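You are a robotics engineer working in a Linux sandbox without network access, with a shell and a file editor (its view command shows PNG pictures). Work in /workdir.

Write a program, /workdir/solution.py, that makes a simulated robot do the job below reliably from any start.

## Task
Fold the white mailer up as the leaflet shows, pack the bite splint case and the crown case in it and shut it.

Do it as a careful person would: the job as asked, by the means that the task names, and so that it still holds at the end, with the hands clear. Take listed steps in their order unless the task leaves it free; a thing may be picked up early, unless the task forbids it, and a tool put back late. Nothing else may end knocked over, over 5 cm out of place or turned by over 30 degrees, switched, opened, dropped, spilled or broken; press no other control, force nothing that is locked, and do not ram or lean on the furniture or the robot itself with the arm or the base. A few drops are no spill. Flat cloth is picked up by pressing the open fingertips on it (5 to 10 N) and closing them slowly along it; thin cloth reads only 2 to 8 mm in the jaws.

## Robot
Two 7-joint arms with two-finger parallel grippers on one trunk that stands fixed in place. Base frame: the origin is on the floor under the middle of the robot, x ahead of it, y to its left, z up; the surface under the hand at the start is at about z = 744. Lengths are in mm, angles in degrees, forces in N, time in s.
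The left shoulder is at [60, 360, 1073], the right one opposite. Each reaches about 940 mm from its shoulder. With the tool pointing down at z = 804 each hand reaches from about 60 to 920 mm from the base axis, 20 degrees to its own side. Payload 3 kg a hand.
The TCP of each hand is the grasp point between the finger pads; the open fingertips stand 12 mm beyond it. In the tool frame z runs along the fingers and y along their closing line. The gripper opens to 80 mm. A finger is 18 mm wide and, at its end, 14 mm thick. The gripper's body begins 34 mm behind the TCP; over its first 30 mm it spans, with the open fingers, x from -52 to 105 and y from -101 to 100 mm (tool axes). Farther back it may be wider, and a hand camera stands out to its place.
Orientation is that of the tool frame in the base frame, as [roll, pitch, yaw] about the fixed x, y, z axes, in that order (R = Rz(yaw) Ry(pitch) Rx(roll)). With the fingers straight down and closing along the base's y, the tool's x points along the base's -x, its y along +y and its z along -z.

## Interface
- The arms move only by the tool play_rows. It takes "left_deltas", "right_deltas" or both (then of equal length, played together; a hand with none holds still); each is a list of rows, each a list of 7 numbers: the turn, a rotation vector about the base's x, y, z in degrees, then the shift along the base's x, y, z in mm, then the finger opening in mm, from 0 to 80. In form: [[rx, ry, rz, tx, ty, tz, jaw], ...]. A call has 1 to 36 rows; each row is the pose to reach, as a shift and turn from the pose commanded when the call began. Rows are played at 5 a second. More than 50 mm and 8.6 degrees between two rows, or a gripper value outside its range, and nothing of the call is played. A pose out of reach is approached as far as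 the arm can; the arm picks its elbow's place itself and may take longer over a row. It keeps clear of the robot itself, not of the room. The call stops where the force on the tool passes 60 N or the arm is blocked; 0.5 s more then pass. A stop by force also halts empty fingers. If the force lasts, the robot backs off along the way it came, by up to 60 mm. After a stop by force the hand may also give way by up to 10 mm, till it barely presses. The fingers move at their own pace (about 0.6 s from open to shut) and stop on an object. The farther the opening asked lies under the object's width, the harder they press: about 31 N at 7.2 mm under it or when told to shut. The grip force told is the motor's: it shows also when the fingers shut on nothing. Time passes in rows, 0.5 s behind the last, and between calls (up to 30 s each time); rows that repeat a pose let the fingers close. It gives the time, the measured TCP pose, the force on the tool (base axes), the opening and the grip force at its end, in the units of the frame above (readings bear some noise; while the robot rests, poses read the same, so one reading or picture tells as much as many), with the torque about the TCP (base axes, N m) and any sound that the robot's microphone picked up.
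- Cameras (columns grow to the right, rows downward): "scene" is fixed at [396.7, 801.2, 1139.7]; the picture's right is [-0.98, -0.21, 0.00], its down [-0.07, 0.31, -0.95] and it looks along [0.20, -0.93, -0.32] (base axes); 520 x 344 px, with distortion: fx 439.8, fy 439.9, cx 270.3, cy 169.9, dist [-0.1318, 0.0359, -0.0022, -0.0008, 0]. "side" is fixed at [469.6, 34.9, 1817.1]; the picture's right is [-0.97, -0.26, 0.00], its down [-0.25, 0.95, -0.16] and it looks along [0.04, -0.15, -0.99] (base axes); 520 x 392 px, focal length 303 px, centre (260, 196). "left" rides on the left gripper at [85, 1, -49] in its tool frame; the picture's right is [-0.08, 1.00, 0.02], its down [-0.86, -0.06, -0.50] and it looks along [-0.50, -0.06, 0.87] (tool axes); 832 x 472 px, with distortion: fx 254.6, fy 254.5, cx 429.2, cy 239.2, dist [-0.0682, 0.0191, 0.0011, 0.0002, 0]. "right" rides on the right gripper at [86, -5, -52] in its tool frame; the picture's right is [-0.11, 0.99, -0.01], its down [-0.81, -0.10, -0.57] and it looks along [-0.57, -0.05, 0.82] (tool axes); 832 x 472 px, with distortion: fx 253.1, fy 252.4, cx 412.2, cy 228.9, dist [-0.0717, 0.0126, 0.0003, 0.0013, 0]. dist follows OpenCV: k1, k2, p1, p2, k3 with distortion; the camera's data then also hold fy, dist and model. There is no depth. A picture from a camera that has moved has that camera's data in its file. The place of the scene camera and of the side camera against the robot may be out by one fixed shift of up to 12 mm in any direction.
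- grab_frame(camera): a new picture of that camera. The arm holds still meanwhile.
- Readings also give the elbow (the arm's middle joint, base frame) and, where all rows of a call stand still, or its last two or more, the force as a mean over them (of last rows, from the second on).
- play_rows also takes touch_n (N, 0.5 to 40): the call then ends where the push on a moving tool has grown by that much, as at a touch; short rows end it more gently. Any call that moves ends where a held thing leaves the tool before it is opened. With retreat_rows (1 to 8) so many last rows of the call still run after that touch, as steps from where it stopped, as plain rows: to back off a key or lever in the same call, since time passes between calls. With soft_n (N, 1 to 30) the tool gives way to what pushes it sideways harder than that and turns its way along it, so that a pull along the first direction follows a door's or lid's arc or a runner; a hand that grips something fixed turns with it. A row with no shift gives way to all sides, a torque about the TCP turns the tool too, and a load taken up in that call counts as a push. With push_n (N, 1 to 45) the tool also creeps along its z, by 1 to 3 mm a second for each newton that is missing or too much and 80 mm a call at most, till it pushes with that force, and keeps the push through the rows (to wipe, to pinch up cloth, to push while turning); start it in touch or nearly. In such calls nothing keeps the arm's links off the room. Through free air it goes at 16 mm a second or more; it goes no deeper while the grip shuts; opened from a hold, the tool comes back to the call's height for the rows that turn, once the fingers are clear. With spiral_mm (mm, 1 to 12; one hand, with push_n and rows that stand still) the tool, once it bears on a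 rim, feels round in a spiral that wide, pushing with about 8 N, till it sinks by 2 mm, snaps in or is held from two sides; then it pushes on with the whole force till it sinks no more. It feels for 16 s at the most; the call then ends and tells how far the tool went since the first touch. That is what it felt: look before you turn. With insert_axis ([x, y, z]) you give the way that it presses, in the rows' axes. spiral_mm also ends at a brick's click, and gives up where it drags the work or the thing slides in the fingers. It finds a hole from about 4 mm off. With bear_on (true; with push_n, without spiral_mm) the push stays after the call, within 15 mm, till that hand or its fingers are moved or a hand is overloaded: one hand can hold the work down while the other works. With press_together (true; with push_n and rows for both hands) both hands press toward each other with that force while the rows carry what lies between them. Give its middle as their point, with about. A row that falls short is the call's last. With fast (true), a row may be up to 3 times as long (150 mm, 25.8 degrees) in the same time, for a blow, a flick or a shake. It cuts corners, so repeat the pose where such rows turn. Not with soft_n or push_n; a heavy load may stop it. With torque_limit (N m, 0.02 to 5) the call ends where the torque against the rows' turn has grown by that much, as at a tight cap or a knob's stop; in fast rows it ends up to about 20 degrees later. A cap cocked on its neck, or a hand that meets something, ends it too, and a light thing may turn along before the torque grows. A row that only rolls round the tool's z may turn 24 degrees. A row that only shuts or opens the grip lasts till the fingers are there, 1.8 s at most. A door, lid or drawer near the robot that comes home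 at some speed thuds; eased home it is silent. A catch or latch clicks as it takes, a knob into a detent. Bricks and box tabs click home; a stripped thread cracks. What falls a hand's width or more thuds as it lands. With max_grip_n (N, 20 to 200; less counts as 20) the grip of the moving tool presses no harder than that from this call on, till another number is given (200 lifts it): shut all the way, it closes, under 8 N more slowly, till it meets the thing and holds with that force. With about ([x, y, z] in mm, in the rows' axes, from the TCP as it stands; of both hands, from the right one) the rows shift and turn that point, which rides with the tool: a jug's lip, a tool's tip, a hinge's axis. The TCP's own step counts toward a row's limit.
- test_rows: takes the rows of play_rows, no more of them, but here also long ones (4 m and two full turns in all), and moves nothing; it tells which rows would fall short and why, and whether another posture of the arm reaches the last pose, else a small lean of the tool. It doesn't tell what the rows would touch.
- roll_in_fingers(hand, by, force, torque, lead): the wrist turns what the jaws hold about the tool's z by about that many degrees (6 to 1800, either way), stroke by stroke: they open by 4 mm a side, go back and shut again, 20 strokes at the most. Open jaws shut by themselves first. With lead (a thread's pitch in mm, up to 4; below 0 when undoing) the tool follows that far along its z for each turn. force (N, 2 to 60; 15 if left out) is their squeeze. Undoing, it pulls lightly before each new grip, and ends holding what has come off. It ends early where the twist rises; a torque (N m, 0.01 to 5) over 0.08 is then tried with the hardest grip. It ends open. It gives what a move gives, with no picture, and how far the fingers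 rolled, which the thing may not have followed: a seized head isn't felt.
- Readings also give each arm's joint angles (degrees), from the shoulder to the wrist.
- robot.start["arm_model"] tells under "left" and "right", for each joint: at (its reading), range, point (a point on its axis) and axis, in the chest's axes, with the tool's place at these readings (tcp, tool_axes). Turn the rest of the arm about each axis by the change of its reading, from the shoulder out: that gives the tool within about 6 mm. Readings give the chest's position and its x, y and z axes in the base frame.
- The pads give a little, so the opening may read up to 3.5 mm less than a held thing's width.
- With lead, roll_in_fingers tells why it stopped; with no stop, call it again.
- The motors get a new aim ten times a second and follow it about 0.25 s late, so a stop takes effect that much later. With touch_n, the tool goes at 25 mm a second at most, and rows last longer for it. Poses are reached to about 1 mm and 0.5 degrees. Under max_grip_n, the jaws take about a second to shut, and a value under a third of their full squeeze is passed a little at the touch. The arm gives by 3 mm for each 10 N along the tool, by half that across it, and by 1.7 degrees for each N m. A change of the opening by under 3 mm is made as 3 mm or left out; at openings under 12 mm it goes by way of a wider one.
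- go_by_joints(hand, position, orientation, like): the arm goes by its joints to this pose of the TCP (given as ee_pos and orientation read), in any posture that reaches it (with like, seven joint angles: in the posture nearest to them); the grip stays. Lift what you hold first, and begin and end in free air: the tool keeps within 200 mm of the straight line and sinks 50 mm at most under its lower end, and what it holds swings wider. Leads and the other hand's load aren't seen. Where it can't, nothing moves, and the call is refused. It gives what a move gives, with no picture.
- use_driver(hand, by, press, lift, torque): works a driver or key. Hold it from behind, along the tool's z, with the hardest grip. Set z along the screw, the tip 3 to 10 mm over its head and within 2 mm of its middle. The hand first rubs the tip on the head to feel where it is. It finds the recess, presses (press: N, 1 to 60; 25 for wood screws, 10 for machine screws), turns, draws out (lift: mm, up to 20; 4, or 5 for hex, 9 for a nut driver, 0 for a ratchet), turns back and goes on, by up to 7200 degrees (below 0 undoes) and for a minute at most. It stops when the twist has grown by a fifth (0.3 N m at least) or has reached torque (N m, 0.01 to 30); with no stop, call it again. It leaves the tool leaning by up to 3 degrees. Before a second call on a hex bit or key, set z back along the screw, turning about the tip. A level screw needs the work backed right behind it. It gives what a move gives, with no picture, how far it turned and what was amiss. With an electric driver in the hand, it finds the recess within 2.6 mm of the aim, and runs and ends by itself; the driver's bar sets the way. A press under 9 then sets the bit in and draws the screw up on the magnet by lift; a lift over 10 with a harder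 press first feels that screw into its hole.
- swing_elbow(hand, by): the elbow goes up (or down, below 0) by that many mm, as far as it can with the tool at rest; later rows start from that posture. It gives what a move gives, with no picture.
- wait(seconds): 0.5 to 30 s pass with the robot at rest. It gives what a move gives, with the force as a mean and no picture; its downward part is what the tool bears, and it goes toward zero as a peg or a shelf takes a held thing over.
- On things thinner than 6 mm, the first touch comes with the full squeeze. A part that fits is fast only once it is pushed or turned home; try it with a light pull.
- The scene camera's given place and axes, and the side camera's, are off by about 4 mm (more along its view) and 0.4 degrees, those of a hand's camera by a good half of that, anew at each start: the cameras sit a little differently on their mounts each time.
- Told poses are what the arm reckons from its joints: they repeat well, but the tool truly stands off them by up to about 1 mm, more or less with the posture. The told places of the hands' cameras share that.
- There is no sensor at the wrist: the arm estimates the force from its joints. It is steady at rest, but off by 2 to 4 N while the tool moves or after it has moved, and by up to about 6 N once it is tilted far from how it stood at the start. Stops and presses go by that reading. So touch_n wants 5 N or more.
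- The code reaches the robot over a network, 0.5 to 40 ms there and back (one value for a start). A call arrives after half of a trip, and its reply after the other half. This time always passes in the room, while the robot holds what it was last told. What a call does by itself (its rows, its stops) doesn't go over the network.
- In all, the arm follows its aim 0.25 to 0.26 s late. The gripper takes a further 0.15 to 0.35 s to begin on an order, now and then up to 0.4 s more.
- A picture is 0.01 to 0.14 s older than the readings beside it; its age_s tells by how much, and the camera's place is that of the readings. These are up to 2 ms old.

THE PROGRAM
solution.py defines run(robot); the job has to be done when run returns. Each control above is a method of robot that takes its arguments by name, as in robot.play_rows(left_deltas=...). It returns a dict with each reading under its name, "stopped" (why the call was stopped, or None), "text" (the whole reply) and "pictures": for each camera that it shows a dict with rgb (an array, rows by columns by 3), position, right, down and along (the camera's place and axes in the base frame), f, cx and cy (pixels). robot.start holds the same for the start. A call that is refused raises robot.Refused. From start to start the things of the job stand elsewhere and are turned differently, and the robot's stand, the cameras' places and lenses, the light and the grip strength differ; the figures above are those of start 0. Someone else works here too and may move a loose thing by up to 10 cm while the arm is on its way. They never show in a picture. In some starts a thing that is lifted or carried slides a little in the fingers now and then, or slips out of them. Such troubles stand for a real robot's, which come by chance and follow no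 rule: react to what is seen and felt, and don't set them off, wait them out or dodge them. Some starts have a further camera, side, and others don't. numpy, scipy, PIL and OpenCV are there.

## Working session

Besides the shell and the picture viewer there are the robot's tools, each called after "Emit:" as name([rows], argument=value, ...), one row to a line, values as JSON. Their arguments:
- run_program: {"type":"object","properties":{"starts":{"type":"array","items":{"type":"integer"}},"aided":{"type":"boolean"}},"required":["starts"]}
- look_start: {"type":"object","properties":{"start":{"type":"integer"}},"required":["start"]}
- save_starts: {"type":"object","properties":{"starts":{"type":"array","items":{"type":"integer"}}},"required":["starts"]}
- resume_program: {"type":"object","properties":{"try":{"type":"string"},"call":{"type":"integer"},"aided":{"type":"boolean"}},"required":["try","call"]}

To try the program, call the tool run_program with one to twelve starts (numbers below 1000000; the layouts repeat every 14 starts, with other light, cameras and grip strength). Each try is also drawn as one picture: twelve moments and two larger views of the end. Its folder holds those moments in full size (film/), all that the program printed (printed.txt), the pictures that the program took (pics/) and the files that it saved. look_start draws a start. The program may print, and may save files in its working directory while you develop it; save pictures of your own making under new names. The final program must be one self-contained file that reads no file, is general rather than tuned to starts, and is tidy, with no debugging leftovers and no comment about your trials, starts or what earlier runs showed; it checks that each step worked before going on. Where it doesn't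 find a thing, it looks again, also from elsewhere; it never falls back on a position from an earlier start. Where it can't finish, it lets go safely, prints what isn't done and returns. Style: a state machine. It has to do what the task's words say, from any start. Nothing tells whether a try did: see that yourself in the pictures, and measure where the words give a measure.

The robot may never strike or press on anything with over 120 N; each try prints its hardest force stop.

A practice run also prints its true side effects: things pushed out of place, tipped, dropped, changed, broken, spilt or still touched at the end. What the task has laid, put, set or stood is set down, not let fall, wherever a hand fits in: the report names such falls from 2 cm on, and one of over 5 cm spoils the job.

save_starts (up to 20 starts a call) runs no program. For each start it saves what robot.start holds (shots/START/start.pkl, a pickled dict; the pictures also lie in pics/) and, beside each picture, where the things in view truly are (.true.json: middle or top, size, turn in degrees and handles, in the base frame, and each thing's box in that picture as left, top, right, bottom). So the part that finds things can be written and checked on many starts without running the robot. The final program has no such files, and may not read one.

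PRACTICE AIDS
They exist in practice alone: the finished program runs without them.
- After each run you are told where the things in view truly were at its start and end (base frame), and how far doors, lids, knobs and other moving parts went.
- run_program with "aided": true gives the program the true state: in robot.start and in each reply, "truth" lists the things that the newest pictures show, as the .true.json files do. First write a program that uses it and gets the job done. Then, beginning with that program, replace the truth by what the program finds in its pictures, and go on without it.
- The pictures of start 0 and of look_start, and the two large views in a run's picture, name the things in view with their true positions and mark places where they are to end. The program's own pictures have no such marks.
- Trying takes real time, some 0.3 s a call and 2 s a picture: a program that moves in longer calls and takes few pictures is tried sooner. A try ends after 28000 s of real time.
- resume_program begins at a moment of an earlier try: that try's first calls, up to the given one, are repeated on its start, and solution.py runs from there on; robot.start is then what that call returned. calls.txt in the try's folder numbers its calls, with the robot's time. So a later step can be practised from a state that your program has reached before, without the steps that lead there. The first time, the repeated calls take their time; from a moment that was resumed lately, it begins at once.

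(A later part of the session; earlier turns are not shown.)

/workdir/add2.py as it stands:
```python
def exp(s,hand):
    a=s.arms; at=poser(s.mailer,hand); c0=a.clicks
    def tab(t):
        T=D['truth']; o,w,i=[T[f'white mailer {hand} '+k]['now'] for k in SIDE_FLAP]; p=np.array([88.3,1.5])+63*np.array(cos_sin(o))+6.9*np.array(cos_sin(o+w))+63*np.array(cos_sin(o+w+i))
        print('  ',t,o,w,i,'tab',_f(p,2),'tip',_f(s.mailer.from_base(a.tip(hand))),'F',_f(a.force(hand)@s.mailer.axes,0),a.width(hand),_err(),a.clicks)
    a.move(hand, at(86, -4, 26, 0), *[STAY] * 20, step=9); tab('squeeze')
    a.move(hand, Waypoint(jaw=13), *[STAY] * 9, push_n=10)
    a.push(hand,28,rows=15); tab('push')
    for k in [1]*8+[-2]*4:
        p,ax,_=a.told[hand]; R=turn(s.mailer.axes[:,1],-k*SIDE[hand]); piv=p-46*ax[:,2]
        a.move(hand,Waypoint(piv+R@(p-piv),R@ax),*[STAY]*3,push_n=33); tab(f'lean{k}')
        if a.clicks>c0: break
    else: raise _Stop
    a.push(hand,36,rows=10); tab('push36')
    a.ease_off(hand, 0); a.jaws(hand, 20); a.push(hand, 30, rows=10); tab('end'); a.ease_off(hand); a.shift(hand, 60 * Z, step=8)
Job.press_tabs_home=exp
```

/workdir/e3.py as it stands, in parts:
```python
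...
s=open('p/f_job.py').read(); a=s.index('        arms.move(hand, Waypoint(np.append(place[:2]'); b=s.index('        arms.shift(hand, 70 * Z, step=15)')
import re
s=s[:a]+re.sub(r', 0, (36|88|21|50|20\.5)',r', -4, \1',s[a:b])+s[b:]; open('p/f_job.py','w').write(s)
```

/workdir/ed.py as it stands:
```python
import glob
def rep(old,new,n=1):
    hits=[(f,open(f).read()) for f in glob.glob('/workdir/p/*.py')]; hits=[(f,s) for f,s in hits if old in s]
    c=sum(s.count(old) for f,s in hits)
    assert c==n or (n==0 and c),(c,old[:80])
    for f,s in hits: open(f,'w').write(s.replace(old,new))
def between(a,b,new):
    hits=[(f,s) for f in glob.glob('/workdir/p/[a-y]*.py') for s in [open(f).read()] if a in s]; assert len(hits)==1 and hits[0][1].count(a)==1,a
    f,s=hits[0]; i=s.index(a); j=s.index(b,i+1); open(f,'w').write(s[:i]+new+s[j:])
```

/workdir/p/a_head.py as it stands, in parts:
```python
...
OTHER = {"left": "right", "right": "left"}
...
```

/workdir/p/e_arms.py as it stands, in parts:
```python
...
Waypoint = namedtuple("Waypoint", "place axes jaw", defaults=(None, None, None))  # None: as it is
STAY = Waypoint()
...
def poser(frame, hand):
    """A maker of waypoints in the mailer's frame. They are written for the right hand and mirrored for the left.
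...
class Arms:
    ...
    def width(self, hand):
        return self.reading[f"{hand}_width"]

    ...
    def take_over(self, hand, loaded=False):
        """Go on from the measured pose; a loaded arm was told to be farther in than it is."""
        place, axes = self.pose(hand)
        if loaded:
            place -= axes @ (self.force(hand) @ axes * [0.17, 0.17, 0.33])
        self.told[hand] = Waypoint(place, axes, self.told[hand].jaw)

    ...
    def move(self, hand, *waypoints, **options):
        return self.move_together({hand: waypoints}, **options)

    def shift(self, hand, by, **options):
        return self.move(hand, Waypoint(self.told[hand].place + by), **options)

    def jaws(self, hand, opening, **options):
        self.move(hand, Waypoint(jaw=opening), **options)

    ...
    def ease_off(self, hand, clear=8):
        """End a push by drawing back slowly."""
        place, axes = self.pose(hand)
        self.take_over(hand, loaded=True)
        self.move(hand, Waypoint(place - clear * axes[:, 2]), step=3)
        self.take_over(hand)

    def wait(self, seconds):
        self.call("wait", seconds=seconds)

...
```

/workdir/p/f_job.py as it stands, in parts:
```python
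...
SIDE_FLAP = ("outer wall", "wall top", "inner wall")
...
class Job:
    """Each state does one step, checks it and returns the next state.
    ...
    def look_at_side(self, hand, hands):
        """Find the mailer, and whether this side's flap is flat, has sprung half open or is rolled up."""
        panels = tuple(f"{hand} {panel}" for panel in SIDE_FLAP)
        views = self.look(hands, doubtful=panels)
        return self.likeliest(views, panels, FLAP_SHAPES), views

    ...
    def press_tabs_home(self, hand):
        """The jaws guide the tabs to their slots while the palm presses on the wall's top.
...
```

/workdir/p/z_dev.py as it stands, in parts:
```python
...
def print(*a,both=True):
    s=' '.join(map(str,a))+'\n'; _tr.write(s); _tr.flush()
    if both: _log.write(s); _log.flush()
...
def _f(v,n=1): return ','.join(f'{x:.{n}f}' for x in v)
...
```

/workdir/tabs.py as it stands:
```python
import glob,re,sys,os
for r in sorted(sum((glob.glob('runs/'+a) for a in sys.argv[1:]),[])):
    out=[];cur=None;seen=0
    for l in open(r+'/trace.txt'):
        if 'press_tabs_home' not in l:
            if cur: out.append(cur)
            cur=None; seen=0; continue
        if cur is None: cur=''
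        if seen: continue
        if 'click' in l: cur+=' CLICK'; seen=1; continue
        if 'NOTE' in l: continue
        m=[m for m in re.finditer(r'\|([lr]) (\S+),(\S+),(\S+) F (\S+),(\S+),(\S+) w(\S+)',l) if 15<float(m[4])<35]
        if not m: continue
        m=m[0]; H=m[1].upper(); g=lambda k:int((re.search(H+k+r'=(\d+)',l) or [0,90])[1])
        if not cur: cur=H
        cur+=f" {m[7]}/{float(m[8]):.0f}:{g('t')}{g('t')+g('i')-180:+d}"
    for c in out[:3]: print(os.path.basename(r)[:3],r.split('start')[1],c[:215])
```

```bash
cd /workdir && cat > /tmp/e.py <<'E'
from ed import *
between('''    def press_tabs_home(self, hand):''','''        arms.jaws(hand, 50)
        if arms.clicks > clicks:''','''    def press_tabs_home(self, hand):
        """The palm presses on the wall's top. A squeeze brings the tabs over their slots; on its release they snap in."""
        arms, at, clicks = self.arms, poser(self.mailer, hand), self.arms.clicks
        for _ in range(2):
            arms.move(hand, at(86, -4, 26, 0), *[STAY] * 20, step=9)
            arms.jaws(hand, 15)
            arms.jaws(hand, 11.2)
            stages = [(11.2, 10), (11.2, 30), (11.2, 36)]
            for light, firm in ((16, 30), (12, 34), (20, 38), (14, 42)):
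                stages += [(None, light), (0, light), (0, firm), (15, firm)]
            for jaw, force in stages:
                if arms.clicks == clicks:
                    arms.move(hand, Waypoint(jaw=jaw), *[STAY] * 11, push_n=force)
            arms.ease_off(hand, 0)
            if arms.clicks > clicks:
                break
''')
E
python /tmp/e.py && cat > add1.py <<'E'
def test(s):
    h=HAND; s.arms.take_over(h,loaded=True); s.arms.told[h]=s.arms.told[h]._replace(jaw=s.arms.width(h)); s.arms.bearing={OTHER[h]:30}
    s.press_tabs_home(h); s.look_at_side(h,[h])
Job.test=test
E
(cat add1.py; echo "HAND='right'") > add2.py; ./mk resume=066_start50:247 state=test add=add2.py; grep -n "roll_over" runs/066_start53/trace.txt | awk '{print $2,$3}' | tr '\n' ' ';  grep -n "roll_over\|== roll" runs/060_start9/trace.txt | awk '{print $2,$3,$4}' | tr '\n' ' '
```

```text
231 roll_over:1160 232 roll_over:1161 233 roll_over:1161 234 roll_over:1171 235 roll_over:1171 236 roll_over:1171 237 roll_over:1171 292 roll_over:1160 293 roll_over:1161 294 roll_over:1161 295 roll_over:1171 296 roll_over:1171 297 roll_over:1171 298 roll_over:1171 roll_first_side call 224 233 roll_over:1149 |l 234 roll_over:1150 |l 235 roll_over:1150 |l 236 roll_over:1160 |l 237 roll_over:1160 |l 238 roll_over:1160 |l 239 roll_over:1160 |l roll_second_side call 270 286 roll_over:1149 |l 287 roll_over:1150 |l 288 roll_over:1150 |l 289 roll_over:1160 |l 290 roll_over:1160 |l 291 roll_over:1160 |l 292 roll_over:1160 |l 
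```

Emit:
resume_program(try="066_start50", call=263, aided=true)

```text
start 50: the program ran to its end; ended at 698 s after 31 calls; force stops 1, the hardest at 64 N; side effects: mailer left side is still touched; mailer left front ear is still touched; mailer left back ear is still touched; picture: runs/067_start50/film.png
truly, at the start (base frame, mm): white mailer middle [643.0, -117.0, 741.0], turned 159.0 degrees; bite splint case middle [570.0, 128.0, 749.0], turned 145.0 degrees; white mailer inside top [642.0, -121.0, 742.0], turned 159.0 degrees; crown case middle [468.0, -472.0, 748.0], turned -74.0 degrees; white mailer tuck flap middle [551.0, -357.0, 741.0], turned to -0.0 degrees (shut 90.0, open 0.0); white mailer lid middle [581.0, -280.0, 741.0], turned to -0.0 degrees (shut 90.0, open 0.0); white mailer right front ear middle [572.0, 3.0, 741.0], turned to -0.0 degrees (shut 90.0, open 0.0); white mailer right inner wall middle [467.0, -49.0, 741.0], turned to -0.0 degrees (shut 90.0, open 0.0); white mailer right wall top middle [499.0, -61.0, 741.0], turned to -0.0 degrees (shut 90.0, open 0.0); white mailer right lid wing middle [487.0, -244.0, 741.0], turned to 0.0 degrees (shut 90.0, open 0.0); white mailer left lid wing middle [674.0, -316.0, 741.0], turned to 0.0 degrees (shut 90.0, open 0.0); white mailer right outer wall middle [531.0, -74.0, 741.0], turned to -0.0 degrees (shut 90.0, open 0.0); white mailer back wall middle [612.0, -199.0, 741.0], turned to -0.0 degrees (shut 90.0, open 0.0); white mailer front wall middle [675.0, -35.0, 741.0], turned to 0.0 degrees (shut 90.0, open 0.0); white mailer right back ear middle [510.0, -158.0, 741.0], turned to 0.0 degrees (shut 90.0, open 0.0); white mailer left back ear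 middle [715.0, -238.0, 741.0], turned to 0.0 degrees (shut 90.0, open 0.0)
truly, at the end (base frame, mm): white mailer middle [557.0, -60.0, 741.0], turned -91.0 degrees; bite splint case middle [795.0, 158.0, 749.0], turned 145.0 degrees; white mailer inside top [561.0, -60.0, 742.0], turned -91.0 degrees; crown case middle [468.0, -472.0, 748.0], turned -74.0 degrees; white mailer left outer wall middle [558.0, 60.0, 741.0], turned to -0.0 degrees (shut 90.0, open 0.0); white mailer left wall top middle [559.0, 95.0, 741.0], turned to 0.4 degrees (shut 90.0, open 0.0); white mailer left inner wall middle [559.0, 129.0, 741.0], turned to 0.3 degrees (shut 90.0, open 0.0); white mailer left back ear middle [590.0, 21.0, 771.0], turned to 99.4 degrees (shut 90.0, open 0.0); white mailer left front ear middle [527.0, 23.0, 771.0], turned to 95.7 degrees (shut 90.0, open 0.0); white mailer left lid wing middle [617.0, 40.0, 859.0], turned to 0.1 degrees (shut 90.0, open 0.0); white mailer back wall middle [614.0, -61.0, 773.0], turned to 89.2 degrees (shut 90.0, open 0.0); white mailer front wall middle [500.0, -59.0, 772.0], turned to 90.5 degrees (shut 90.0, open 0.0); white mailer lid middle [616.0, -61.0, 859.0], turned to -1.1 degrees (shut 90.0, open 0.0); white mailer right inner wall middle [555.0, -141.0, 773.0], turned to 87.8 degrees (shut 90.0, open 0.0); white mailer right lid wing middle [614.0, -161.0, 859.0], turned to 0.1 degrees (shut 90.0, open 0.0); white mailer tuck flap middle [619.0, -61.0, 941.0], turned to -0.0 degrees (shut 90.0, open 0.0)
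truly, parts that move: white mailer tuck flap turns from 90 (shut) to 0 (open) degrees: -0 at the start, -0 to -0 on the way, -0 at the end; white mailer lid turns from 90 (shut) to 0 (open) degrees: -0 at the start, -2.5 to 0.1 on the way, -1.1 at the end; white mailer right front ear turns from 90 (shut) to 0 (open) degrees: -0 at the start, -0 to 156.6 on the way, 89.5 at the end; white mailer right inner wall turns from 90 (shut) to 0 (open) degrees: -0 at the start, -0 to 137.9 on the way, 87.8 at the end; white mailer right wall top turns from 90 (shut) to 0 (open) degrees: -0 at the start, -0 to 91.6 on the way, 91.6 at the end; white mailer right lid wing turns from 90 (shut) to 0 (open) degrees: 0 at the start, 0 to 0.1 on the way, 0.1 at the end; white mailer left lid wing turns from 90 (shut) to 0 (open) degrees: 0 at the start, 0 to 0.1 on the way, 0.1 at the end; white mailer right outer wall turns from 90 (shut) to 0 (open) degrees: -0 at the start, -0 to 90.6 on the way, 89.6 at the end
```

```bash
cd /workdir && sed -i 's/c\[:215\]/c[:400]/' tabs.py && python tabs.py '067*'; ./lg 1
```

```text
067 50 R -0/9:58+0 -1/15:55-5 -1/12:55-3 9/11:56-3 31/11:68-2 36/11:70-1 17/11:69-2 17/9:69+0 29/9:69+0 31/15:70-1 12/15:69-2 12/9:69+0 34/9:69+0 34/15:70-1 20/15:70-1 19/9:69+0 36/9:69+0 38/15:72-2 15/15:71-1 15/9:70+0 42/9:70+0 CLICK
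#### 067_start50
 cc269
  NOTE 269 press_tabs_home:1187 row 1 (right hand): limit at 64 N
  look 278 moved 3.7,2.1 0.2 L 610 @-3.2,0.3,-0.2 y-0.4
END t698 bite  -224,236,9 y-34 crown 410,-85,8 y17
```

```bash
cd /workdir && cat > add1.py <<'E'
def rep(s,h,tag):
    T=D['truth']; o,t,i=[T[f'white mailer {h} {p}']['now'] for p in SIDE_FLAP]
    a=np.radians(np.cumsum([o,t,i])); L=np.array([63,6.9,63])
    print(tag,'w',s.arms.width(h),'g',s.arms.reading[h+'_finger_force'],'F',_f(s.arms.force(h)@s.mailer.axes,0),'o,t,i',o,t,i,'xb %.2f zb %.2f'%(88.3+L@np.cos(a),1.5+L@np.sin(a)),'fresh',sum(f'white mailer {h} {p}' in D['fresh'] for p in SIDE_FLAP),'clicks',s.arms.clicks)
    if s.arms.clicks: raise _Stop
def test(s):
    h=HAND; A=s.arms; A.take_over(h,loaded=True); A.told[h]=A.told[h]._replace(jaw=A.width(h)); A.bearing={OTHER[h]:30}
    at=poser(s.mailer,h)
    def st(j,f,n=11,**k): A.move(h,Waypoint(jaw=j),*[STAY]*n,push_n=f,**k); rep(s,h,f'{j},{f}')
    A.move(h, at(86, -4, 26, 0), *[STAY] * 20, step=9); rep(s,h,'sq')
    A.jaws(h,15); A.jaws(h,11.2)
    BODY(s,h,A,at,st)
Job.test=test
E
(cat add1.py; cat <<'E'
HAND='right'
def BODY(s,h,A,at,st):
    st(11.2,10); st(11.2,30); st(11.2,36)
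    for j in (10.6,10.2,9.8,9.4,9.0,8.5,0):
        st(15,16); st(j,16); st(j,30); st(j,42)
E
) > add2.py; ./mk resume=066_start50:247 state=test add=add2.py
```

```text
(no output)
```

Emit:
resume_program(try="066_start50", call=263, aided=true)

```text
start 50: the program ran to its end; ended at 715 s after 34 calls; force stops 0; side effects: mailer right side is still touched; mailer right inner is still touched; mailer left front ear is still touched; mailer left back ear is still touched; mailer right roll is still touched; picture: runs/068_start50/film.png
truly, at the start (base frame, mm): white mailer middle [643.0, -117.0, 741.0], turned 159.0 degrees; bite splint case middle [570.0, 128.0, 749.0], turned 145.0 degrees; white mailer inside top [642.0, -121.0, 742.0], turned 159.0 degrees; crown case middle [468.0, -472.0, 748.0], turned -74.0 degrees; white mailer tuck flap middle [551.0, -357.0, 741.0], turned to -0.0 degrees (shut 90.0, open 0.0); white mailer lid middle [581.0, -280.0, 741.0], turned to -0.0 degrees (shut 90.0, open 0.0); white mailer right front ear middle [572.0, 3.0, 741.0], turned to -0.0 degrees (shut 90.0, open 0.0); white mailer right inner wall middle [467.0, -49.0, 741.0], turned to -0.0 degrees (shut 90.0, open 0.0); white mailer right wall top middle [499.0, -61.0, 741.0], turned to -0.0 degrees (shut 90.0, open 0.0); white mailer right lid wing middle [487.0, -244.0, 741.0], turned to 0.0 degrees (shut 90.0, open 0.0); white mailer left lid wing middle [674.0, -316.0, 741.0], turned to 0.0 degrees (shut 90.0, open 0.0); white mailer right outer wall middle [531.0, -74.0, 741.0], turned to -0.0 degrees (shut 90.0, open 0.0); white mailer back wall middle [612.0, -199.0, 741.0], turned to -0.0 degrees (shut 90.0, open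 0.0); white mailer front wall middle [675.0, -35.0, 741.0], turned to 0.0 degrees (shut 90.0, open 0.0); white mailer right back ear middle [510.0, -158.0, 741.0], turned to 0.0 degrees (shut 90.0, open 0.0); white mailer left back ear middle [715.0, -238.0, 741.0], turned to 0.0 degrees (shut 90.0, open 0.0)
truly, at the end (base frame, mm): white mailer middle [557.0, -60.0, 741.0], turned -91.0 degrees; bite splint case middle [795.0, 158.0, 749.0], turned 145.0 degrees; white mailer inside top [561.0, -60.0, 742.0], turned -91.0 degrees; crown case middle [468.0, -472.0, 748.0], turned -74.0 degrees; white mailer right outer wall middle [555.0, -148.0, 773.0], turned to 90.0 degrees (shut 90.0, open 0.0); white mailer right inner wall middle [555.0, -142.0, 775.0], turned to 110.7 degrees (shut 90.0, open 0.0); white mailer left outer wall middle [558.0, 60.0, 741.0], turned to 0.1 degrees (shut 90.0, open 0.0); white mailer left wall top middle [559.0, 95.0, 741.0], turned to -0.4 degrees (shut 90.0, open 0.0); white mailer right front ear middle [525.0, -144.0, 770.0], turned to 89.6 degrees (shut 90.0, open 0.0); white mailer right wall top middle [555.0, -145.0, 805.0], turned to 69.3 degrees (shut 90.0, open 0.0); white mailer left inner wall middle [559.0, 130.0, 741.0], turned to 0.3 degrees (shut 90.0, open 0.0); white mailer left back ear middle [590.0, 22.0, 772.0], turned to 96.9 degrees (shut 90.0, open 0.0); white mailer left front ear middle [527.0, 23.0, 770.0], turned to 96.4 degrees (shut 90.0, open 0.0); white mailer front wall middle [501.0, -59.0, 772.0], turned to 91.3 degrees (shut 90.0, open 0.0); white mailer back wall middle [614.0, -60.0, 773.0], turned to 88.8 degrees (shut 90.0, open 0.0); white mailer right lid wing middle [615.0, -161.0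, 859.0], turned to 0.1 degrees (shut 90.0, open 0.0)
truly, parts that move: white mailer tuck flap turns from 90 (shut) to 0 (open) degrees: -0 at the start, -0 to -0 on the way, -0 at the end; white mailer lid turns from 90 (shut) to 0 (open) degrees: -0 at the start, -0 to -0 on the way, -0 at the end; white mailer right front ear turns from 90 (shut) to 0 (open) degrees: -0 at the start, -0 to 90.3 on the way, 89.6 at the end; white mailer right inner wall turns from 90 (shut) to 0 (open) degrees: -0 at the start, -0 to 135.1 on the way, 110.7 at the end; white mailer right wall top turns from 90 (shut) to 0 (open) degrees: -0 at the start, -0 to 70.2 on the way, 69.3 at the end; white mailer right lid wing turns from 90 (shut) to 0 (open) degrees: 0 at the start, 0 to 0.1 on the way, 0.1 at the end; white mailer left lid wing turns from 90 (shut) to 0 (open) degrees: 0 at the start, 0 to 0 on the way, 0 at the end; white mailer right outer wall turns from 90 (shut) to 0 (open) degrees: -0 at the start, -0 to 90.6 on the way, 90 at the end
```

```bash
cd /workdir && ./lg 1
```

```text
#### 068_start50

sq w 9.0 g 26.3 F -10,1,-1 o,t,i 90.4 57.8 121.6 xb 81.78 zb 5.13 fresh 3 clicks 0
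11.2,10 w 11.3 g 0.8 F -4,-3,12 o,t,i 90.4 55.7 120.7 xb 78.62 zb 5.45 fresh 3 clicks 0
11.2,30 w 11.0 g 0.5 F 2,-9,31 o,t,i 90.2 68.2 109.9 xb 79.80 zb 4.07 fresh 3 clicks 0
11.2,36 w 11.0 g 0.4 F 3,-10,36 o,t,i 89.9 69.5 108.6 xb 79.75 zb 3.97 fresh 3 clicks 0
15,16 w 15.1 g 0.0 F -0,-6,16 o,t,i 89.8 69.7 108.4 xb 79.75 zb 3.96 fresh 3 clicks 0
10.6,16 w 11.3 g 0.6 F -2,-4,16 o,t,i 89.9 69.5 108.6 xb 79.75 zb 3.97 fresh 3 clicks 0
10.6,30 w 11.3 g 0.5 F 2,-9,31 o,t,i 89.9 69.6 108.4 xb 79.64 zb 3.96 fresh 3 clicks 0
10.6,42 w 11.0 g 0.1 F 5,-14,43 o,t,i 89.8 70.2 107.9 xb 79.73 zb 3.90 fresh 3 clicks 0
15,16 w 15.1 g 0.0 F -2,-4,16 o,t,i 89.8 69.8 108.2 xb 79.63 zb 3.95 fresh 3 clicks 0
10.2,16 w 11.0 g 2.4 F -1,-5,16 o,t,i 89.9 69.5 108.6 xb 79.75 zb 3.97 fresh 3 clicks 0
10.2,30 w 10.7 g 1.7 F 2,-10,31 o,t,i 89.9 69.6 108.5 xb 79.75 zb 3.95 fresh 3 clicks 0
10.2,42 w 10.7 g 1.3 F 3,-12,42 o,t,i 89.9 69.7 108.4 xb 79.74 zb 3.94 fresh 3 clicks 0
15,16 w 14.8 g 0.1 F -2,-4,14 o,t,i 89.8 69.7 108.3 xb 79.64 zb 3.96 fresh 3 clicks 0
9.8,16 w 10.7 g 3.4 F -2,-5,16 o,t,i 89.9 69.5 108.7 xb 79.86 zb 3.96 fresh 3 clicks 0
9.8,30 w 10.7 g 3.1 F -0,-8,30 o,t,i 89.9 69.6 108.6 xb 79.86 zb 3.95 fresh 3 clicks 0
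9.8,42 w 10.7 g 3.3 F 3,-13,44 o,t,i 89.9 69.7 108.5 xb 79.85 zb 3.94 fresh 3 clicks 0
15,16 w 14.8 g 0.0 F -3,-2,16 o,t,i 89.8 69.8 108.4 xb 79.85 zb 3.94 fresh 3 clicks 0
9.4,16 w 10.4 g 13.0 F -3,-3,17 o,t,i 89.9 69.4 109.0 xb 80.09 zb 3.97 fresh 3 clicks 0
9.4,30 w 10.4 g 12.7 F -1,-7,29 o,t,i 89.9 69.4 109.1 xb 80.20 zb 3.96 fresh 3 clicks 0
9.4,42 w 10.4 g 12.4 F 3,-11,44 o,t,i 89.9 69.5 109.2 xb 80.41 zb 3.95 fresh 3 clicks 0
15,16 w 15.4 g 0.0 F -2,-0,15 o,t,i 89.8 69.5 109.0 xb 80.20 zb 3.97 fresh 3 clicks 0
9.0,16 w 10.4 g 5.1 F -3,-2,15 o,t,i 89.9 69.4 109.2 xb 80.31 zb 3.96 fresh 3 clicks 0
9.0,30 w 10.4 g 4.5 F -1,-7,30 o,t,i 89.9 69.4 109.1 xb 80.20 zb 3.96 fresh 3 clicks 0
9.0,42 w 10.4 g 4.9 F 2,-11,41 o,t,i 89.9 69.8 108.8 xb 80.29 zb 3.92 fresh 3 clicks 0
15,16 w 15.4 g 0.0 F -2,0,15 o,t,i 89.8 69.6 108.9 xb 80.19 zb 3.96 fresh 3 clicks 0
8.5,16 w 10.1 g 13.3 F -2,-0,14 o,t,i 89.9 69.3 109.3 xb 80.31 zb 3.97 fresh 3 clicks 0
8.5,30 w 10.1 g 13.6 F 1,-6,31 o,t,i 89.9 69.3 109.5 xb 80.53 zb 3.97 fresh 3 clicks 0
8.5,42 w 10.1 g 13.2 F 3,-10,43 o,t,i 89.9 69.3 109.5 xb 80.53 zb 3.97 fresh 3 clicks 0
15,16 w 15.1 g 0.0 F -1,-0,17 o,t,i 89.9 69.4 109.4 xb 80.53 zb 3.96 fresh 3 clicks 0
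0,16 w 9.3 g 26.4 F -1,-1,17 o,t,i 90.0 69.0 111.1 xb 81.97 zb 3.97 fresh 3 clicks 0
0,30 w 9.3 g 25.8 F 1,-5,29 o,t,i 90.0 68.9 111.1 xb 81.86 zb 3.98 fresh 3 clicks 0
0,42 w 9.3 g 26.6 F 4,-9,41 o,t,i 90.0 69.3 110.7 xb 81.85 zb 3.94 fresh 3 clicks 0
END t715 Rt=69 Ri=111 bite  -221,237,9 y-34 crown 414,-81,8 y17
```

```bash
cd /workdir && (cat add1.py; cat <<'E'
HAND='right'
def BODY(s,h,A,at,st):
    st(11.2,10); st(11.2,30); st(11.2,36)
    for j in (9.0,8.5,8,7.5,7,6):
        st(15,6); st(j,6); st(j,25); st(j,38)
E
) > add2.py; ./mk resume=066_start50:247 state=test add=add2.py
```

```text
(no output)
```

Emit:
resume_program(try="066_start50", call=263, aided=true)

```text
start 50: the program ran to its end; ended at 704 s after 30 calls; force stops 0; side effects: mailer right side is still touched; mailer right inner is still touched; mailer left front ear is still touched; mailer left back ear is still touched; mailer right roll is still touched; picture: runs/069_start50/film.png
truly, at the start (base frame, mm): white mailer middle [643.0, -117.0, 741.0], turned 159.0 degrees; bite splint case middle [570.0, 128.0, 749.0], turned 145.0 degrees; white mailer inside top [642.0, -121.0, 742.0], turned 159.0 degrees; crown case middle [468.0, -472.0, 748.0], turned -74.0 degrees; white mailer tuck flap middle [551.0, -357.0, 741.0], turned to -0.0 degrees (shut 90.0, open 0.0); white mailer lid middle [581.0, -280.0, 741.0], turned to -0.0 degrees (shut 90.0, open 0.0); white mailer right front ear middle [572.0, 3.0, 741.0], turned to -0.0 degrees (shut 90.0, open 0.0); white mailer right inner wall middle [467.0, -49.0, 741.0], turned to -0.0 degrees (shut 90.0, open 0.0); white mailer right wall top middle [499.0, -61.0, 741.0], turned to -0.0 degrees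 (shut 90.0, open 0.0); white mailer right lid wing middle [487.0, -244.0, 741.0], turned to 0.0 degrees (shut 90.0, open 0.0); white mailer left lid wing middle [674.0, -316.0, 741.0], turned to 0.0 degrees (shut 90.0, open 0.0); white mailer right outer wall middle [531.0, -74.0, 741.0], turned to -0.0 degrees (shut 90.0, open 0.0); white mailer back wall middle [612.0, -199.0, 741.0], turned to -0.0 degrees (shut 90.0, open 0.0); white mailer front wall middle [675.0, -35.0, 741.0], turned to 0.0 degrees (shut 90.0, open 0.0); white mailer right back ear middle [510.0, -158.0, 741.0], turned to 0.0 degrees (shut 90.0, open 0.0); white mailer left back ear middle [715.0, -238.0, 741.0], turned to 0.0 degrees (shut 90.0, open 0.0)
truly, at the end (base frame, mm): white mailer middle [556.0, -60.0, 741.0], turned -91.0 degrees; bite splint case middle [795.0, 158.0, 749.0], turned 145.0 degrees; white mailer inside top [560.0, -60.0, 742.0], turned -91.0 degrees; crown case middle [468.0, -472.0, 748.0], turned -74.0 degrees; white mailer right outer wall middle [555.0, -148.0, 773.0], turned to 90.0 degrees (shut 90.0, open 0.0); white mailer right inner wall middle [555.0, -142.0, 775.0], turned to 110.4 degrees (shut 90.0, open 0.0); white mailer left outer wall middle [558.0, 60.0, 741.0], turned to 0.1 degrees (shut 90.0, open 0.0); white mailer left wall top middle [559.0, 95.0, 741.0], turned to -0.4 degrees (shut 90.0, open 0.0); white mailer right front ear middle [524.0, -144.0, 770.0], turned to 89.6 degrees (shut 90.0, open 0.0); white mailer right wall top middle [555.0, -145.0, 805.0], turned to 69.6 degrees (shut 90.0, open 0.0); white mailer left inner wall middle [559.0, 129.0, 741.0], turned to 0.3 degrees (shut 90.0, open 0.0); white mailer left front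 ear middle [527.0, 23.0, 770.0], turned to 96.3 degrees (shut 90.0, open 0.0); white mailer left back ear middle [590.0, 22.0, 772.0], turned to 96.7 degrees (shut 90.0, open 0.0); white mailer front wall middle [501.0, -59.0, 772.0], turned to 91.3 degrees (shut 90.0, open 0.0); white mailer back wall middle [613.0, -61.0, 773.0], turned to 88.8 degrees (shut 90.0, open 0.0); white mailer right lid wing middle [615.0, -161.0, 859.0], turned to 0.1 degrees (shut 90.0, open 0.0)
truly, parts that move: white mailer tuck flap turns from 90 (shut) to 0 (open) degrees: -0 at the start, -0 to -0 on the way, -0 at the end; white mailer lid turns from 90 (shut) to 0 (open) degrees: -0 at the start, -0 to -0 on the way, -0 at the end; white mailer right front ear turns from 90 (shut) to 0 (open) degrees: -0 at the start, -0 to 90.3 on the way, 89.6 at the end; white mailer right inner wall turns from 90 (shut) to 0 (open) degrees: -0 at the start, -0 to 135.1 on the way, 110.4 at the end; white mailer right wall top turns from 90 (shut) to 0 (open) degrees: -0 at the start, -0 to 71.6 on the way, 69.6 at the end; white mailer right lid wing turns from 90 (shut) to 0 (open) degrees: 0 at the start, 0 to 0.1 on the way, 0.1 at the end; white mailer left lid wing turns from 90 (shut) to 0 (open) degrees: 0 at the start, 0 to 0 on the way, 0 at the end; white mailer right outer wall turns from 90 (shut) to 0 (open) degrees: -0 at the start, -0 to 90.6 on the way, 90 at the end
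```

```bash
cd /workdir && ./lg 1
```

```text
#### 069_start50

sq w 9.0 g 26.3 F -10,1,-0 o,t,i 90.4 57.8 121.6 xb 81.78 zb 5.13 fresh 3 clicks 0
11.2,10 w 11.3 g 0.8 F -4,-2,9 o,t,i 90.4 55.7 120.8 xb 78.73 zb 5.44 fresh 3 clicks 0
11.2,30 w 11.0 g 0.6 F 2,-9,31 o,t,i 90.2 68.1 110.0 xb 79.80 zb 4.08 fresh 3 clicks 0
11.2,36 w 11.0 g 0.4 F 3,-11,36 o,t,i 89.9 69.5 108.6 xb 79.75 zb 3.97 fresh 3 clicks 0
15,6 w 15.1 g 0.3 F -2,-2,6 o,t,i 89.8 69.1 107.3 xb 77.91 zb 4.12 fresh 3 clicks 0
9.0,6 w 9.9 g 4.6 F -1,-2,8 o,t,i 90.0 68.9 110.5 xb 81.20 zb 3.99 fresh 3 clicks 0
9.0,25 w 10.1 g 5.2 F 1,-8,26 o,t,i 89.9 69.6 109.3 xb 80.63 zb 3.93 fresh 3 clicks 0
9.0,38 w 10.4 g 5.5 F 3,-13,38 o,t,i 89.8 71.6 107.4 xb 80.66 zb 3.71 fresh 3 clicks 0
15,6 w 15.4 g 0.0 F -2,-2,5 o,t,i 89.8 69.8 109.2 xb 80.73 zb 3.92 fresh 3 clicks 0
8.5,6 w 9.3 g 13.5 F -2,-1,7 o,t,i 90.0 69.3 110.7 xb 81.85 zb 3.94 fresh 3 clicks 0
8.5,25 w 9.3 g 12.5 F 0,-7,25 o,t,i 90.0 69.3 110.7 xb 81.85 zb 3.94 fresh 3 clicks 0
8.5,38 w 9.3 g 13.3 F 4,-11,37 o,t,i 90.0 69.9 110.1 xb 81.82 zb 3.87 fresh 3 clicks 0
15,6 w 15.4 g 0.2 F -1,1,6 o,t,i 89.8 69.1 107.4 xb 78.02 zb 4.11 fresh 3 clicks 0
8,6 w 9.3 g 11.1 F -2,1,6 o,t,i 90.0 69.0 111.0 xb 81.86 zb 3.97 fresh 3 clicks 0
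8,25 w 9.3 g 11.5 F -0,-7,25 o,t,i 90.0 69.1 110.9 xb 81.85 zb 3.96 fresh 3 clicks 0
8,38 w 9.3 g 10.9 F 4,-11,37 o,t,i 90.0 70.0 110.0 xb 81.82 zb 3.86 fresh 3 clicks 0
15,6 w 15.4 g 0.1 F -2,0,6 o,t,i 89.9 69.2 109.7 xb 80.64 zb 3.98 fresh 3 clicks 0
7.5,6 w 9.3 g 17.2 F -3,-0,6 o,t,i 90.0 69.0 111.1 xb 81.97 zb 3.97 fresh 3 clicks 0
7.5,25 w 9.3 g 17.5 F 0,-7,25 o,t,i 90.0 68.9 111.1 xb 81.86 zb 3.98 fresh 3 clicks 0
7.5,38 w 9.3 g 17.8 F 4,-11,37 o,t,i 90.0 69.5 110.5 xb 81.84 zb 3.92 fresh 3 clicks 0
15,6 w 15.4 g 0.1 F -3,1,6 o,t,i 89.9 68.9 107.8 xb 78.24 zb 4.11 fresh 3 clicks 0
7,6 w 9.3 g 15.5 F -3,-0,6 o,t,i 90.0 69.0 111.0 xb 81.86 zb 3.97 fresh 3 clicks 0
7,25 w 9.3 g 15.5 F 1,-6,25 o,t,i 90.0 69.0 111.1 xb 81.97 zb 3.97 fresh 3 clicks 0
7,38 w 9.3 g 15.4 F 4,-11,37 o,t,i 90.0 69.6 110.4 xb 81.83 zb 3.91 fresh 3 clicks 0
15,6 w 15.4 g 0.1 F -2,1,5 o,t,i 89.9 69.1 107.1 xb 77.68 zb 4.12 fresh 3 clicks 0
6,6 w 9.3 g 16.0 F -3,-1,8 o,t,i 90.0 69.0 111.1 xb 81.97 zb 3.97 fresh 3 clicks 0
6,25 w 9.3 g 16.5 F 0,-7,24 o,t,i 90.0 69.0 111.0 xb 81.86 zb 3.97 fresh 3 clicks 0
6,38 w 9.3 g 16.0 F 5,-11,37 o,t,i 90.0 69.6 110.4 xb 81.83 zb 3.91 fresh 3 clicks 0
END t704 Rt=70 Ri=110 bite  -221,237,9 y-34 crown 414,-81,8 y17
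```

```bash
cd /workdir && sed -i "s/,'fresh',sum(f'white mailer {h} {p}' in D\['fresh'\] for p in SIDE_FLAP)/,'T',_f(np.array(s.arms.reading[h+'_torque'])@s.mailer.axes,2),'tip',_f(s.mailer.from_base(s.arms.tip(h))),'z',_f(np.degrees(s.arms.pose(h)[1][:,2]@s.mailer.axes)[:2])/" add1.py && (cat add1.py; cat <<'E'
HAND='right'
def BODY(s,h,A,at,st):
    st(11.2,10); st(11.2,30); st(11.2,36)
    for tilt in (0,4,8):
        A.ease_off(h,0); A.jaws(h,15); A.move(h,at(85,-4,23,tilt=tilt),STAY,step=3)
        st(15,6); st(8.8,6); st(8.8,25); st(8.8,38); st(8.8,38,30)
E
) > add2.py; ./mk resume=066_start50:247 state=test add=add2.py
```

```text
(no output)
```

Emit:
resume_program(try="066_start50", call=263, aided=true)

```text
start 50: the program ran to its end; ended at 698 s after 30 calls; force stops 0; side effects: mailer right side is still touched; mailer right inner is still touched; mailer left front ear is still touched; mailer left back ear is still touched; mailer right roll is still touched; picture: runs/070_start50/film.png
truly, at the start (base frame, mm): white mailer middle [643.0, -117.0, 741.0], turned 159.0 degrees; bite splint case middle [570.0, 128.0, 749.0], turned 145.0 degrees; white mailer inside top [642.0, -121.0, 742.0], turned 159.0 degrees; crown case middle [468.0, -472.0, 748.0], turned -74.0 degrees; white mailer tuck flap middle [551.0, -357.0, 741.0], turned to -0.0 degrees (shut 90.0, open 0.0); white mailer lid middle [581.0, -280.0, 741.0], turned to -0.0 degrees (shut 90.0, open 0.0); white mailer right front ear middle [572.0, 3.0, 741.0], turned to -0.0 degrees (shut 90.0, open 0.0); white mailer right inner wall middle [467.0, -49.0, 741.0], turned to -0.0 degrees (shut 90.0, open 0.0); white mailer right wall top middle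 [499.0, -61.0, 741.0], turned to -0.0 degrees (shut 90.0, open 0.0); white mailer right lid wing middle [487.0, -244.0, 741.0], turned to 0.0 degrees (shut 90.0, open 0.0); white mailer left lid wing middle [674.0, -316.0, 741.0], turned to 0.0 degrees (shut 90.0, open 0.0); white mailer right outer wall middle [531.0, -74.0, 741.0], turned to -0.0 degrees (shut 90.0, open 0.0); white mailer back wall middle [612.0, -199.0, 741.0], turned to -0.0 degrees (shut 90.0, open 0.0); white mailer front wall middle [675.0, -35.0, 741.0], turned to 0.0 degrees (shut 90.0, open 0.0); white mailer right back ear middle [510.0, -158.0, 741.0], turned to 0.0 degrees (shut 90.0, open 0.0); white mailer left back ear middle [715.0, -238.0, 741.0], turned to 0.0 degrees (shut 90.0, open 0.0)
truly, at the end (base frame, mm): white mailer middle [556.0, -60.0, 741.0], turned -91.0 degrees; bite splint case middle [795.0, 158.0, 749.0], turned 145.0 degrees; white mailer inside top [560.0, -60.0, 742.0], turned -91.0 degrees; crown case middle [468.0, -472.0, 748.0], turned -74.0 degrees; white mailer right inner wall middle [555.0, -142.0, 775.0], turned to 110.1 degrees (shut 90.0, open 0.0); white mailer right outer wall middle [555.0, -148.0, 773.0], turned to 90.0 degrees (shut 90.0, open 0.0); white mailer left outer wall middle [558.0, 60.0, 741.0], turned to 0.1 degrees (shut 90.0, open 0.0); white mailer right front ear middle [524.0, -144.0, 770.0], turned to 89.6 degrees (shut 90.0, open 0.0); white mailer left wall top middle [559.0, 95.0, 741.0], turned to -0.4 degrees (shut 90.0, open 0.0); white mailer right wall top middle [555.0, -145.0, 805.0], turned to 70.0 degrees (shut 90.0, open 0.0); white mailer left inner wall middle [559.0, 129.0, 741.0], turned to 0.3 degrees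 (shut 90.0, open 0.0); white mailer left front ear middle [527.0, 23.0, 770.0], turned to 96.3 degrees (shut 90.0, open 0.0); white mailer left back ear middle [590.0, 22.0, 772.0], turned to 96.7 degrees (shut 90.0, open 0.0); white mailer front wall middle [501.0, -59.0, 772.0], turned to 91.3 degrees (shut 90.0, open 0.0); white mailer back wall middle [613.0, -61.0, 773.0], turned to 88.8 degrees (shut 90.0, open 0.0); white mailer right lid wing middle [615.0, -161.0, 859.0], turned to 0.1 degrees (shut 90.0, open 0.0)
truly, parts that move: white mailer tuck flap turns from 90 (shut) to 0 (open) degrees: -0 at the start, -0 to -0 on the way, -0 at the end; white mailer lid turns from 90 (shut) to 0 (open) degrees: -0 at the start, -0 to -0 on the way, -0 at the end; white mailer right front ear turns from 90 (shut) to 0 (open) degrees: -0 at the start, -0 to 90.3 on the way, 89.6 at the end; white mailer right inner wall turns from 90 (shut) to 0 (open) degrees: -0 at the start, -0 to 135.1 on the way, 110.1 at the end; white mailer right wall top turns from 90 (shut) to 0 (open) degrees: -0 at the start, -0 to 71.7 on the way, 70 at the end; white mailer right lid wing turns from 90 (shut) to 0 (open) degrees: 0 at the start, 0 to 0.1 on the way, 0.1 at the end; white mailer left lid wing turns from 90 (shut) to 0 (open) degrees: 0 at the start, 0 to 0 on the way, 0 at the end; white mailer right outer wall turns from 90 (shut) to 0 (open) degrees: -0 at the start, -0 to 90.6 on the way, 90 at the end
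```

```bash
cd /workdir && ./lg 1
```

```text
#### 070_start50

sq w 9.0 g 26.3 F -10,1,-0 o,t,i 90.4 57.8 121.6 xb 81.78 zb 5.13 T 0.01,-0.23,-0.17 tip 85.5,-3.9,25.4 z 0.4,0.1 clicks 0
11.2,10 w 11.3 g 0.8 F -4,-2,9 o,t,i 90.4 55.7 120.8 xb 78.73 zb 5.44 T 0.19,-0.19,0.01 tip 84.5,-3.6,23.4 z 0.3,0.3 clicks 0
11.2,30 w 11.0 g 0.6 F 2,-9,31 o,t,i 90.2 68.1 110.0 xb 79.80 zb 4.08 T 0.11,0.06,0.03 tip 85.0,-3.0,21.9 z -0.3,0.6 clicks 0
11.2,36 w 11.0 g 0.4 F 3,-11,36 o,t,i 89.9 69.5 108.6 xb 79.75 zb 3.97 T 0.09,0.11,0.04 tip 85.0,-2.8,21.7 z -0.5,0.7 clicks 0
15,6 w 15.1 g 0.1 F -2,2,7 o,t,i 89.9 66.9 109.2 xb 77.67 zb 4.37 T -0.05,-0.15,-0.01 tip 85.3,-4.6,22.3 z 0.4,-0.2 clicks 0
8.8,6 w 9.3 g 2.9 F -2,2,7 o,t,i 90.1 67.3 112.6 xb 81.82 zb 4.15 T -0.09,-0.25,0.00 tip 85.3,-4.6,22.3 z 0.2,-0.2 clicks 0
8.8,25 w 9.9 g 3.6 F 1,-3,25 o,t,i 89.9 69.5 109.9 xb 81.18 zb 3.93 T -0.12,-0.19,0.03 tip 85.1,-4.0,21.9 z -0.0,0.5 clicks 0
8.8,38 w 10.1 g 4.8 F 4,-7,37 o,t,i 89.8 71.3 107.7 xb 80.67 zb 3.75 T -0.01,-0.12,0.03 tip 85.0,-3.8,21.7 z -0.3,0.6 clicks 0
8.8,38 w 10.1 g 5.1 F 4,-8,40 o,t,i 89.8 71.7 107.4 xb 80.77 zb 3.70 T -0.03,-0.11,0.02 tip 84.9,-3.7,21.6 z -0.3,0.5 clicks 0
15,6 w 15.7 g 1.0 F -4,-3,6 o,t,i 89.7 68.9 107.0 xb 77.37 zb 4.20 T 0.07,-0.16,0.07 tip 85.4,-7.0,23.0 z 0.3,-3.7 clicks 0
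8.8,6 w 9.3 g 26.1 F -3,-2,6 o,t,i 90.0 69.0 111.0 xb 81.86 zb 3.97 T 0.07,0.00,0.01 tip 85.4,-7.1,23.0 z 0.2,-4.0 clicks 0
8.8,25 w 9.3 g 26.4 F 0,-8,27 o,t,i 90.0 68.9 111.1 xb 81.86 zb 3.98 T -0.21,-0.05,-0.02 tip 85.4,-7.0,23.0 z 0.1,-3.8 clicks 0
8.8,38 w 9.3 g 25.6 F 1,-12,40 o,t,i 90.0 69.7 110.4 xb 81.94 zb 3.89 T 0.00,-0.15,0.02 tip 85.4,-6.5,22.7 z 0.1,-3.3 clicks 0
8.8,38 w 9.3 g 25.9 F 4,-12,40 o,t,i 89.9 70.4 109.6 xb 81.80 zb 3.83 T 0.92,-0.19,0.00 tip 85.3,-5.8,22.4 z 0.1,-2.8 clicks 0
15,6 w 15.4 g 0.3 F -5,-2,6 o,t,i 89.6 70.0 105.5 xb 76.89 zb 4.13 T 0.15,-0.27,0.05 tip 85.4,-7.9,24.7 z 0.2,-9.2 clicks 0
8.8,6 w 9.3 g 26.2 F -3,-2,8 o,t,i 90.0 68.8 111.2 xb 81.87 zb 4.00 T 0.07,-0.12,-0.08 tip 85.5,-7.8,24.8 z 0.2,-9.2 clicks 0
8.8,25 w 9.3 g 25.9 F -1,-7,27 o,t,i 90.0 68.8 111.3 xb 81.98 zb 4.00 T -0.01,-0.19,-0.10 tip 85.5,-7.7,24.7 z 0.2,-9.1 clicks 0
8.8,38 w 9.3 g 25.9 F 2,-11,41 o,t,i 90.0 69.5 110.6 xb 81.95 zb 3.92 T 0.36,-0.28,-0.09 tip 85.3,-6.8,24.1 z 0.2,-8.2 clicks 0
8.8,38 w 9.3 g 26.2 F 1,-8,40 o,t,i 90.0 70.0 110.1 xb 81.93 zb 3.86 T 0.39,-0.27,-0.03 tip 85.3,-6.5,24.0 z 0.2,-8.1 clicks 0
END t698 Rt=70 Ri=110 bite  -221,237,9 y-34 crown 414,-81,8 y17
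```

```bash
cd /workdir && (cat add1.py; cat <<'E'
HAND='right'
def BODY(s,h,A,at,st):
    st(11.2,10); st(11.2,30); st(11.2,36)
    st(15,6); st(9,6); st(9,25); st(9,38); st(15,38); st(15,42); st(15,45)
    for k in range(5):
        A.shift(h,-0.8*Z); A.wait(1); rep(s,h,'down')
E
) > add2.py; ./mk resume=066_start50:247 state=test add=add2.py
```

```text
(no output)
```

Emit:
resume_program(try="066_start50", call=263, aided=true)

```text
start 50: the program ran to its end; ended at 664 s after 25 calls; force stops 1, the hardest at 112 N; side effects: mailer right side is still touched; mailer left side is still touched; mailer left front ear is still touched; mailer left back ear is still touched; mailer right roll is still touched; picture: runs/071_start50/film.png
truly, at the start (base frame, mm): white mailer middle [643.0, -117.0, 741.0], turned 159.0 degrees; bite splint case middle [570.0, 128.0, 749.0], turned 145.0 degrees; white mailer inside top [642.0, -121.0, 742.0], turned 159.0 degrees; crown case middle [468.0, -472.0, 748.0], turned -74.0 degrees; white mailer tuck flap middle [551.0, -357.0, 741.0], turned to -0.0 degrees (shut 90.0, open 0.0); white mailer lid middle [581.0, -280.0, 741.0], turned to -0.0 degrees (shut 90.0, open 0.0); white mailer right front ear middle [572.0, 3.0, 741.0], turned to -0.0 degrees (shut 90.0, open 0.0); white mailer right inner wall middle [467.0, -49.0, 741.0], turned to -0.0 degrees (shut 90.0, open 0.0); white mailer right wall top middle [499.0, -61.0, 741.0], turned to -0.0 degrees (shut 90.0, open 0.0); white mailer right lid wing middle [487.0, -244.0, 741.0], turned to 0.0 degrees (shut 90.0, open 0.0); white mailer left lid wing middle [674.0, -316.0, 741.0], turned to 0.0 degrees (shut 90.0, open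 0.0); white mailer right outer wall middle [531.0, -74.0, 741.0], turned to -0.0 degrees (shut 90.0, open 0.0); white mailer back wall middle [612.0, -199.0, 741.0], turned to -0.0 degrees (shut 90.0, open 0.0); white mailer front wall middle [675.0, -35.0, 741.0], turned to 0.0 degrees (shut 90.0, open 0.0); white mailer right back ear middle [510.0, -158.0, 741.0], turned to 0.0 degrees (shut 90.0, open 0.0); white mailer left back ear middle [715.0, -238.0, 741.0], turned to 0.0 degrees (shut 90.0, open 0.0)
truly, at the end (base frame, mm): white mailer middle [556.0, -59.0, 741.0], turned -91.0 degrees; bite splint case middle [795.0, 158.0, 749.0], turned 145.0 degrees; white mailer inside top [560.0, -59.0, 742.0], turned -91.0 degrees; crown case middle [468.0, -472.0, 748.0], turned -74.0 degrees; white mailer right inner wall middle [555.0, -140.0, 772.0], turned to 86.4 degrees (shut 90.0, open 0.0); white mailer right outer wall middle [555.0, -148.0, 773.0], turned to 90.3 degrees (shut 90.0, open 0.0); white mailer left outer wall middle [559.0, 61.0, 741.0], turned to -0.0 degrees (shut 90.0, open 0.0); white mailer left wall top middle [559.0, 95.0, 741.0], turned to 0.1 degrees (shut 90.0, open 0.0); white mailer right front ear middle [524.0, -144.0, 771.0], turned to 89.8 degrees (shut 90.0, open 0.0); white mailer right wall top middle [555.0, -144.0, 804.0], turned to 93.0 degrees (shut 90.0, open 0.0); white mailer left inner wall middle [560.0, 130.0, 741.0], turned to 0.3 degrees (shut 90.0, open 0.0); white mailer left back ear middle [590.0, 21.0, 771.0], turned to 99.2 degrees (shut 90.0, open 0.0); white mailer left front ear middle [527.0, 23.0, 771.0], turned to 96.2 degrees (shut 90.0, open 0.0); white mailer front wall middle [500.0, -58.0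, 772.0], turned to 90.4 degrees (shut 90.0, open 0.0); white mailer back wall middle [613.0, -60.0, 773.0], turned to 89.2 degrees (shut 90.0, open 0.0); white mailer right lid wing middle [614.0, -161.0, 859.0], turned to 0.1 degrees (shut 90.0, open 0.0)
truly, parts that move: white mailer tuck flap turns from 90 (shut) to 0 (open) degrees: -0 at the start, -0 to -0 on the way, -0 at the end; white mailer lid turns from 90 (shut) to 0 (open) degrees: -0 at the start, -0 to -0 on the way, -0 at the end; white mailer right front ear turns from 90 (shut) to 0 (open) degrees: -0 at the start, -0 to 90.3 on the way, 89.8 at the end; white mailer right inner wall turns from 90 (shut) to 0 (open) degrees: -0 at the start, -0 to 135.1 on the way, 86.4 at the end; white mailer right wall top turns from 90 (shut) to 0 (open) degrees: -0 at the start, -0 to 93 on the way, 93 at the end; white mailer right lid wing turns from 90 (shut) to 0 (open) degrees: 0 at the start, 0 to 0.1 on the way, 0.1 at the end; white mailer left lid wing turns from 90 (shut) to 0 (open) degrees: 0 at the start, 0 to 0 on the way, 0 at the end; white mailer right outer wall turns from 90 (shut) to 0 (open) degrees: -0 at the start, -0 to 90.6 on the way, 90.3 at the end
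```

```bash
cd /workdir && ./lg 1
```

```text
#### 071_start50

sq w 9.0 g 26.3 F -10,1,-1 o,t,i 90.4 57.8 121.6 xb 81.78 zb 5.13 T 0.03,-0.24,-0.17 tip 85.5,-3.9,25.4 z 0.4,0.1 clicks 0
11.2,10 w 11.3 g 0.8 F -4,-3,12 o,t,i 90.4 55.7 120.7 xb 78.62 zb 5.45 T 0.17,-0.21,0.00 tip 84.5,-3.6,23.0 z 0.3,0.4 clicks 0
11.2,30 w 11.0 g 0.5 F 2,-9,31 o,t,i 90.2 68.2 109.9 xb 79.80 zb 4.07 T 0.09,0.03,0.01 tip 85.1,-3.0,21.9 z -0.3,0.6 clicks 0
11.2,36 w 11.0 g 0.4 F 3,-11,36 o,t,i 89.9 69.5 108.6 xb 79.75 zb 3.97 T 0.08,0.10,0.02 tip 85.0,-2.9,21.7 z -0.5,0.7 clicks 0
15,6 w 15.1 g 0.3 F -2,-2,6 o,t,i 89.8 69.2 107.3 xb 78.01 zb 4.10 T 0.21,-0.12,-0.01 tip 85.7,-3.7,22.2 z 0.3,-0.0 clicks 0
9,6 w 9.9 g 4.1 F -2,-2,6 o,t,i 90.0 68.8 110.6 xb 81.21 zb 4.00 T 0.17,-0.22,0.03 tip 85.4,-3.7,22.2 z 0.7,-0.0 clicks 0
9,25 w 10.1 g 5.0 F 1,-7,24 o,t,i 89.9 69.6 109.4 xb 80.74 zb 3.93 T 0.33,-0.19,0.01 tip 85.2,-3.2,22.0 z 0.4,0.5 clicks 0
9,38 w 10.4 g 5.3 F 3,-13,39 o,t,i 89.8 71.2 107.8 xb 80.68 zb 3.76 T 0.21,-0.23,0.03 tip 85.4,-2.8,21.7 z 0.3,0.6 clicks 0
15,38 w 15.4 g 0.0 F 5,-13,39 o,t,i 89.7 72.7 106.4 xb 80.73 zb 3.60 T 0.33,0.16,0.06 tip 84.9,-2.7,21.5 z -0.3,0.6 clicks 0
15,42 w 15.4 g 0.0 F 6,-15,43 o,t,i 89.7 73.0 106.1 xb 80.72 zb 3.56 T 0.32,0.20,0.08 tip 84.8,-2.5,21.5 z -0.4,0.6 clicks 0
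15,45 w 15.4 g 0.1 F 5,-14,45 o,t,i 89.6 73.1 105.9 xb 80.61 zb 3.57 T 0.26,0.17,0.08 tip 84.8,-2.4,21.5 z -0.4,0.6 clicks 0
down w 15.4 g 0.1 F 5,-14,47 o,t,i 89.6 73.2 105.9 xb 80.72 zb 3.56 T 0.25,0.18,0.08 tip 84.7,-2.3,21.5 z -0.4,0.7 clicks 0
down w 15.4 g 0.0 F 5,-14,47 o,t,i 89.6 73.2 105.9 xb 80.72 zb 3.56 T 0.25,0.19,0.08 tip 84.4,-2.0,21.6 z -0.4,0.7 clicks 0
down w 15.4 g 0.1 F 6,-15,50 o,t,i 89.6 73.3 105.8 xb 80.72 zb 3.54 T 0.26,0.22,0.10 tip 84.3,-1.9,21.6 z -0.5,0.7 clicks 0
down w 15.4 g 0.0 F 6,-16,52 o,t,i 89.6 73.4 105.7 xb 80.71 zb 3.53 T 0.24,0.23,0.09 tip 84.3,-1.8,21.5 z -0.5,0.7 clicks 0 cc269
  NOTE 269 run:731 row 1 (right hand): limit at 112 N
down w 15.7 g 1.8 F 1,-13,42 o,t,i 90.3 93.0 86.4 xb 80.75 zb 1.10 T -0.18,-0.38,-0.07 tip 81.5,-0.4,19.6 z -0.3,1.0 clicks 2
END t664 Rt=93 Ri=86 bite  -221,237,9 y-34 crown 414,-81,8 y17
```

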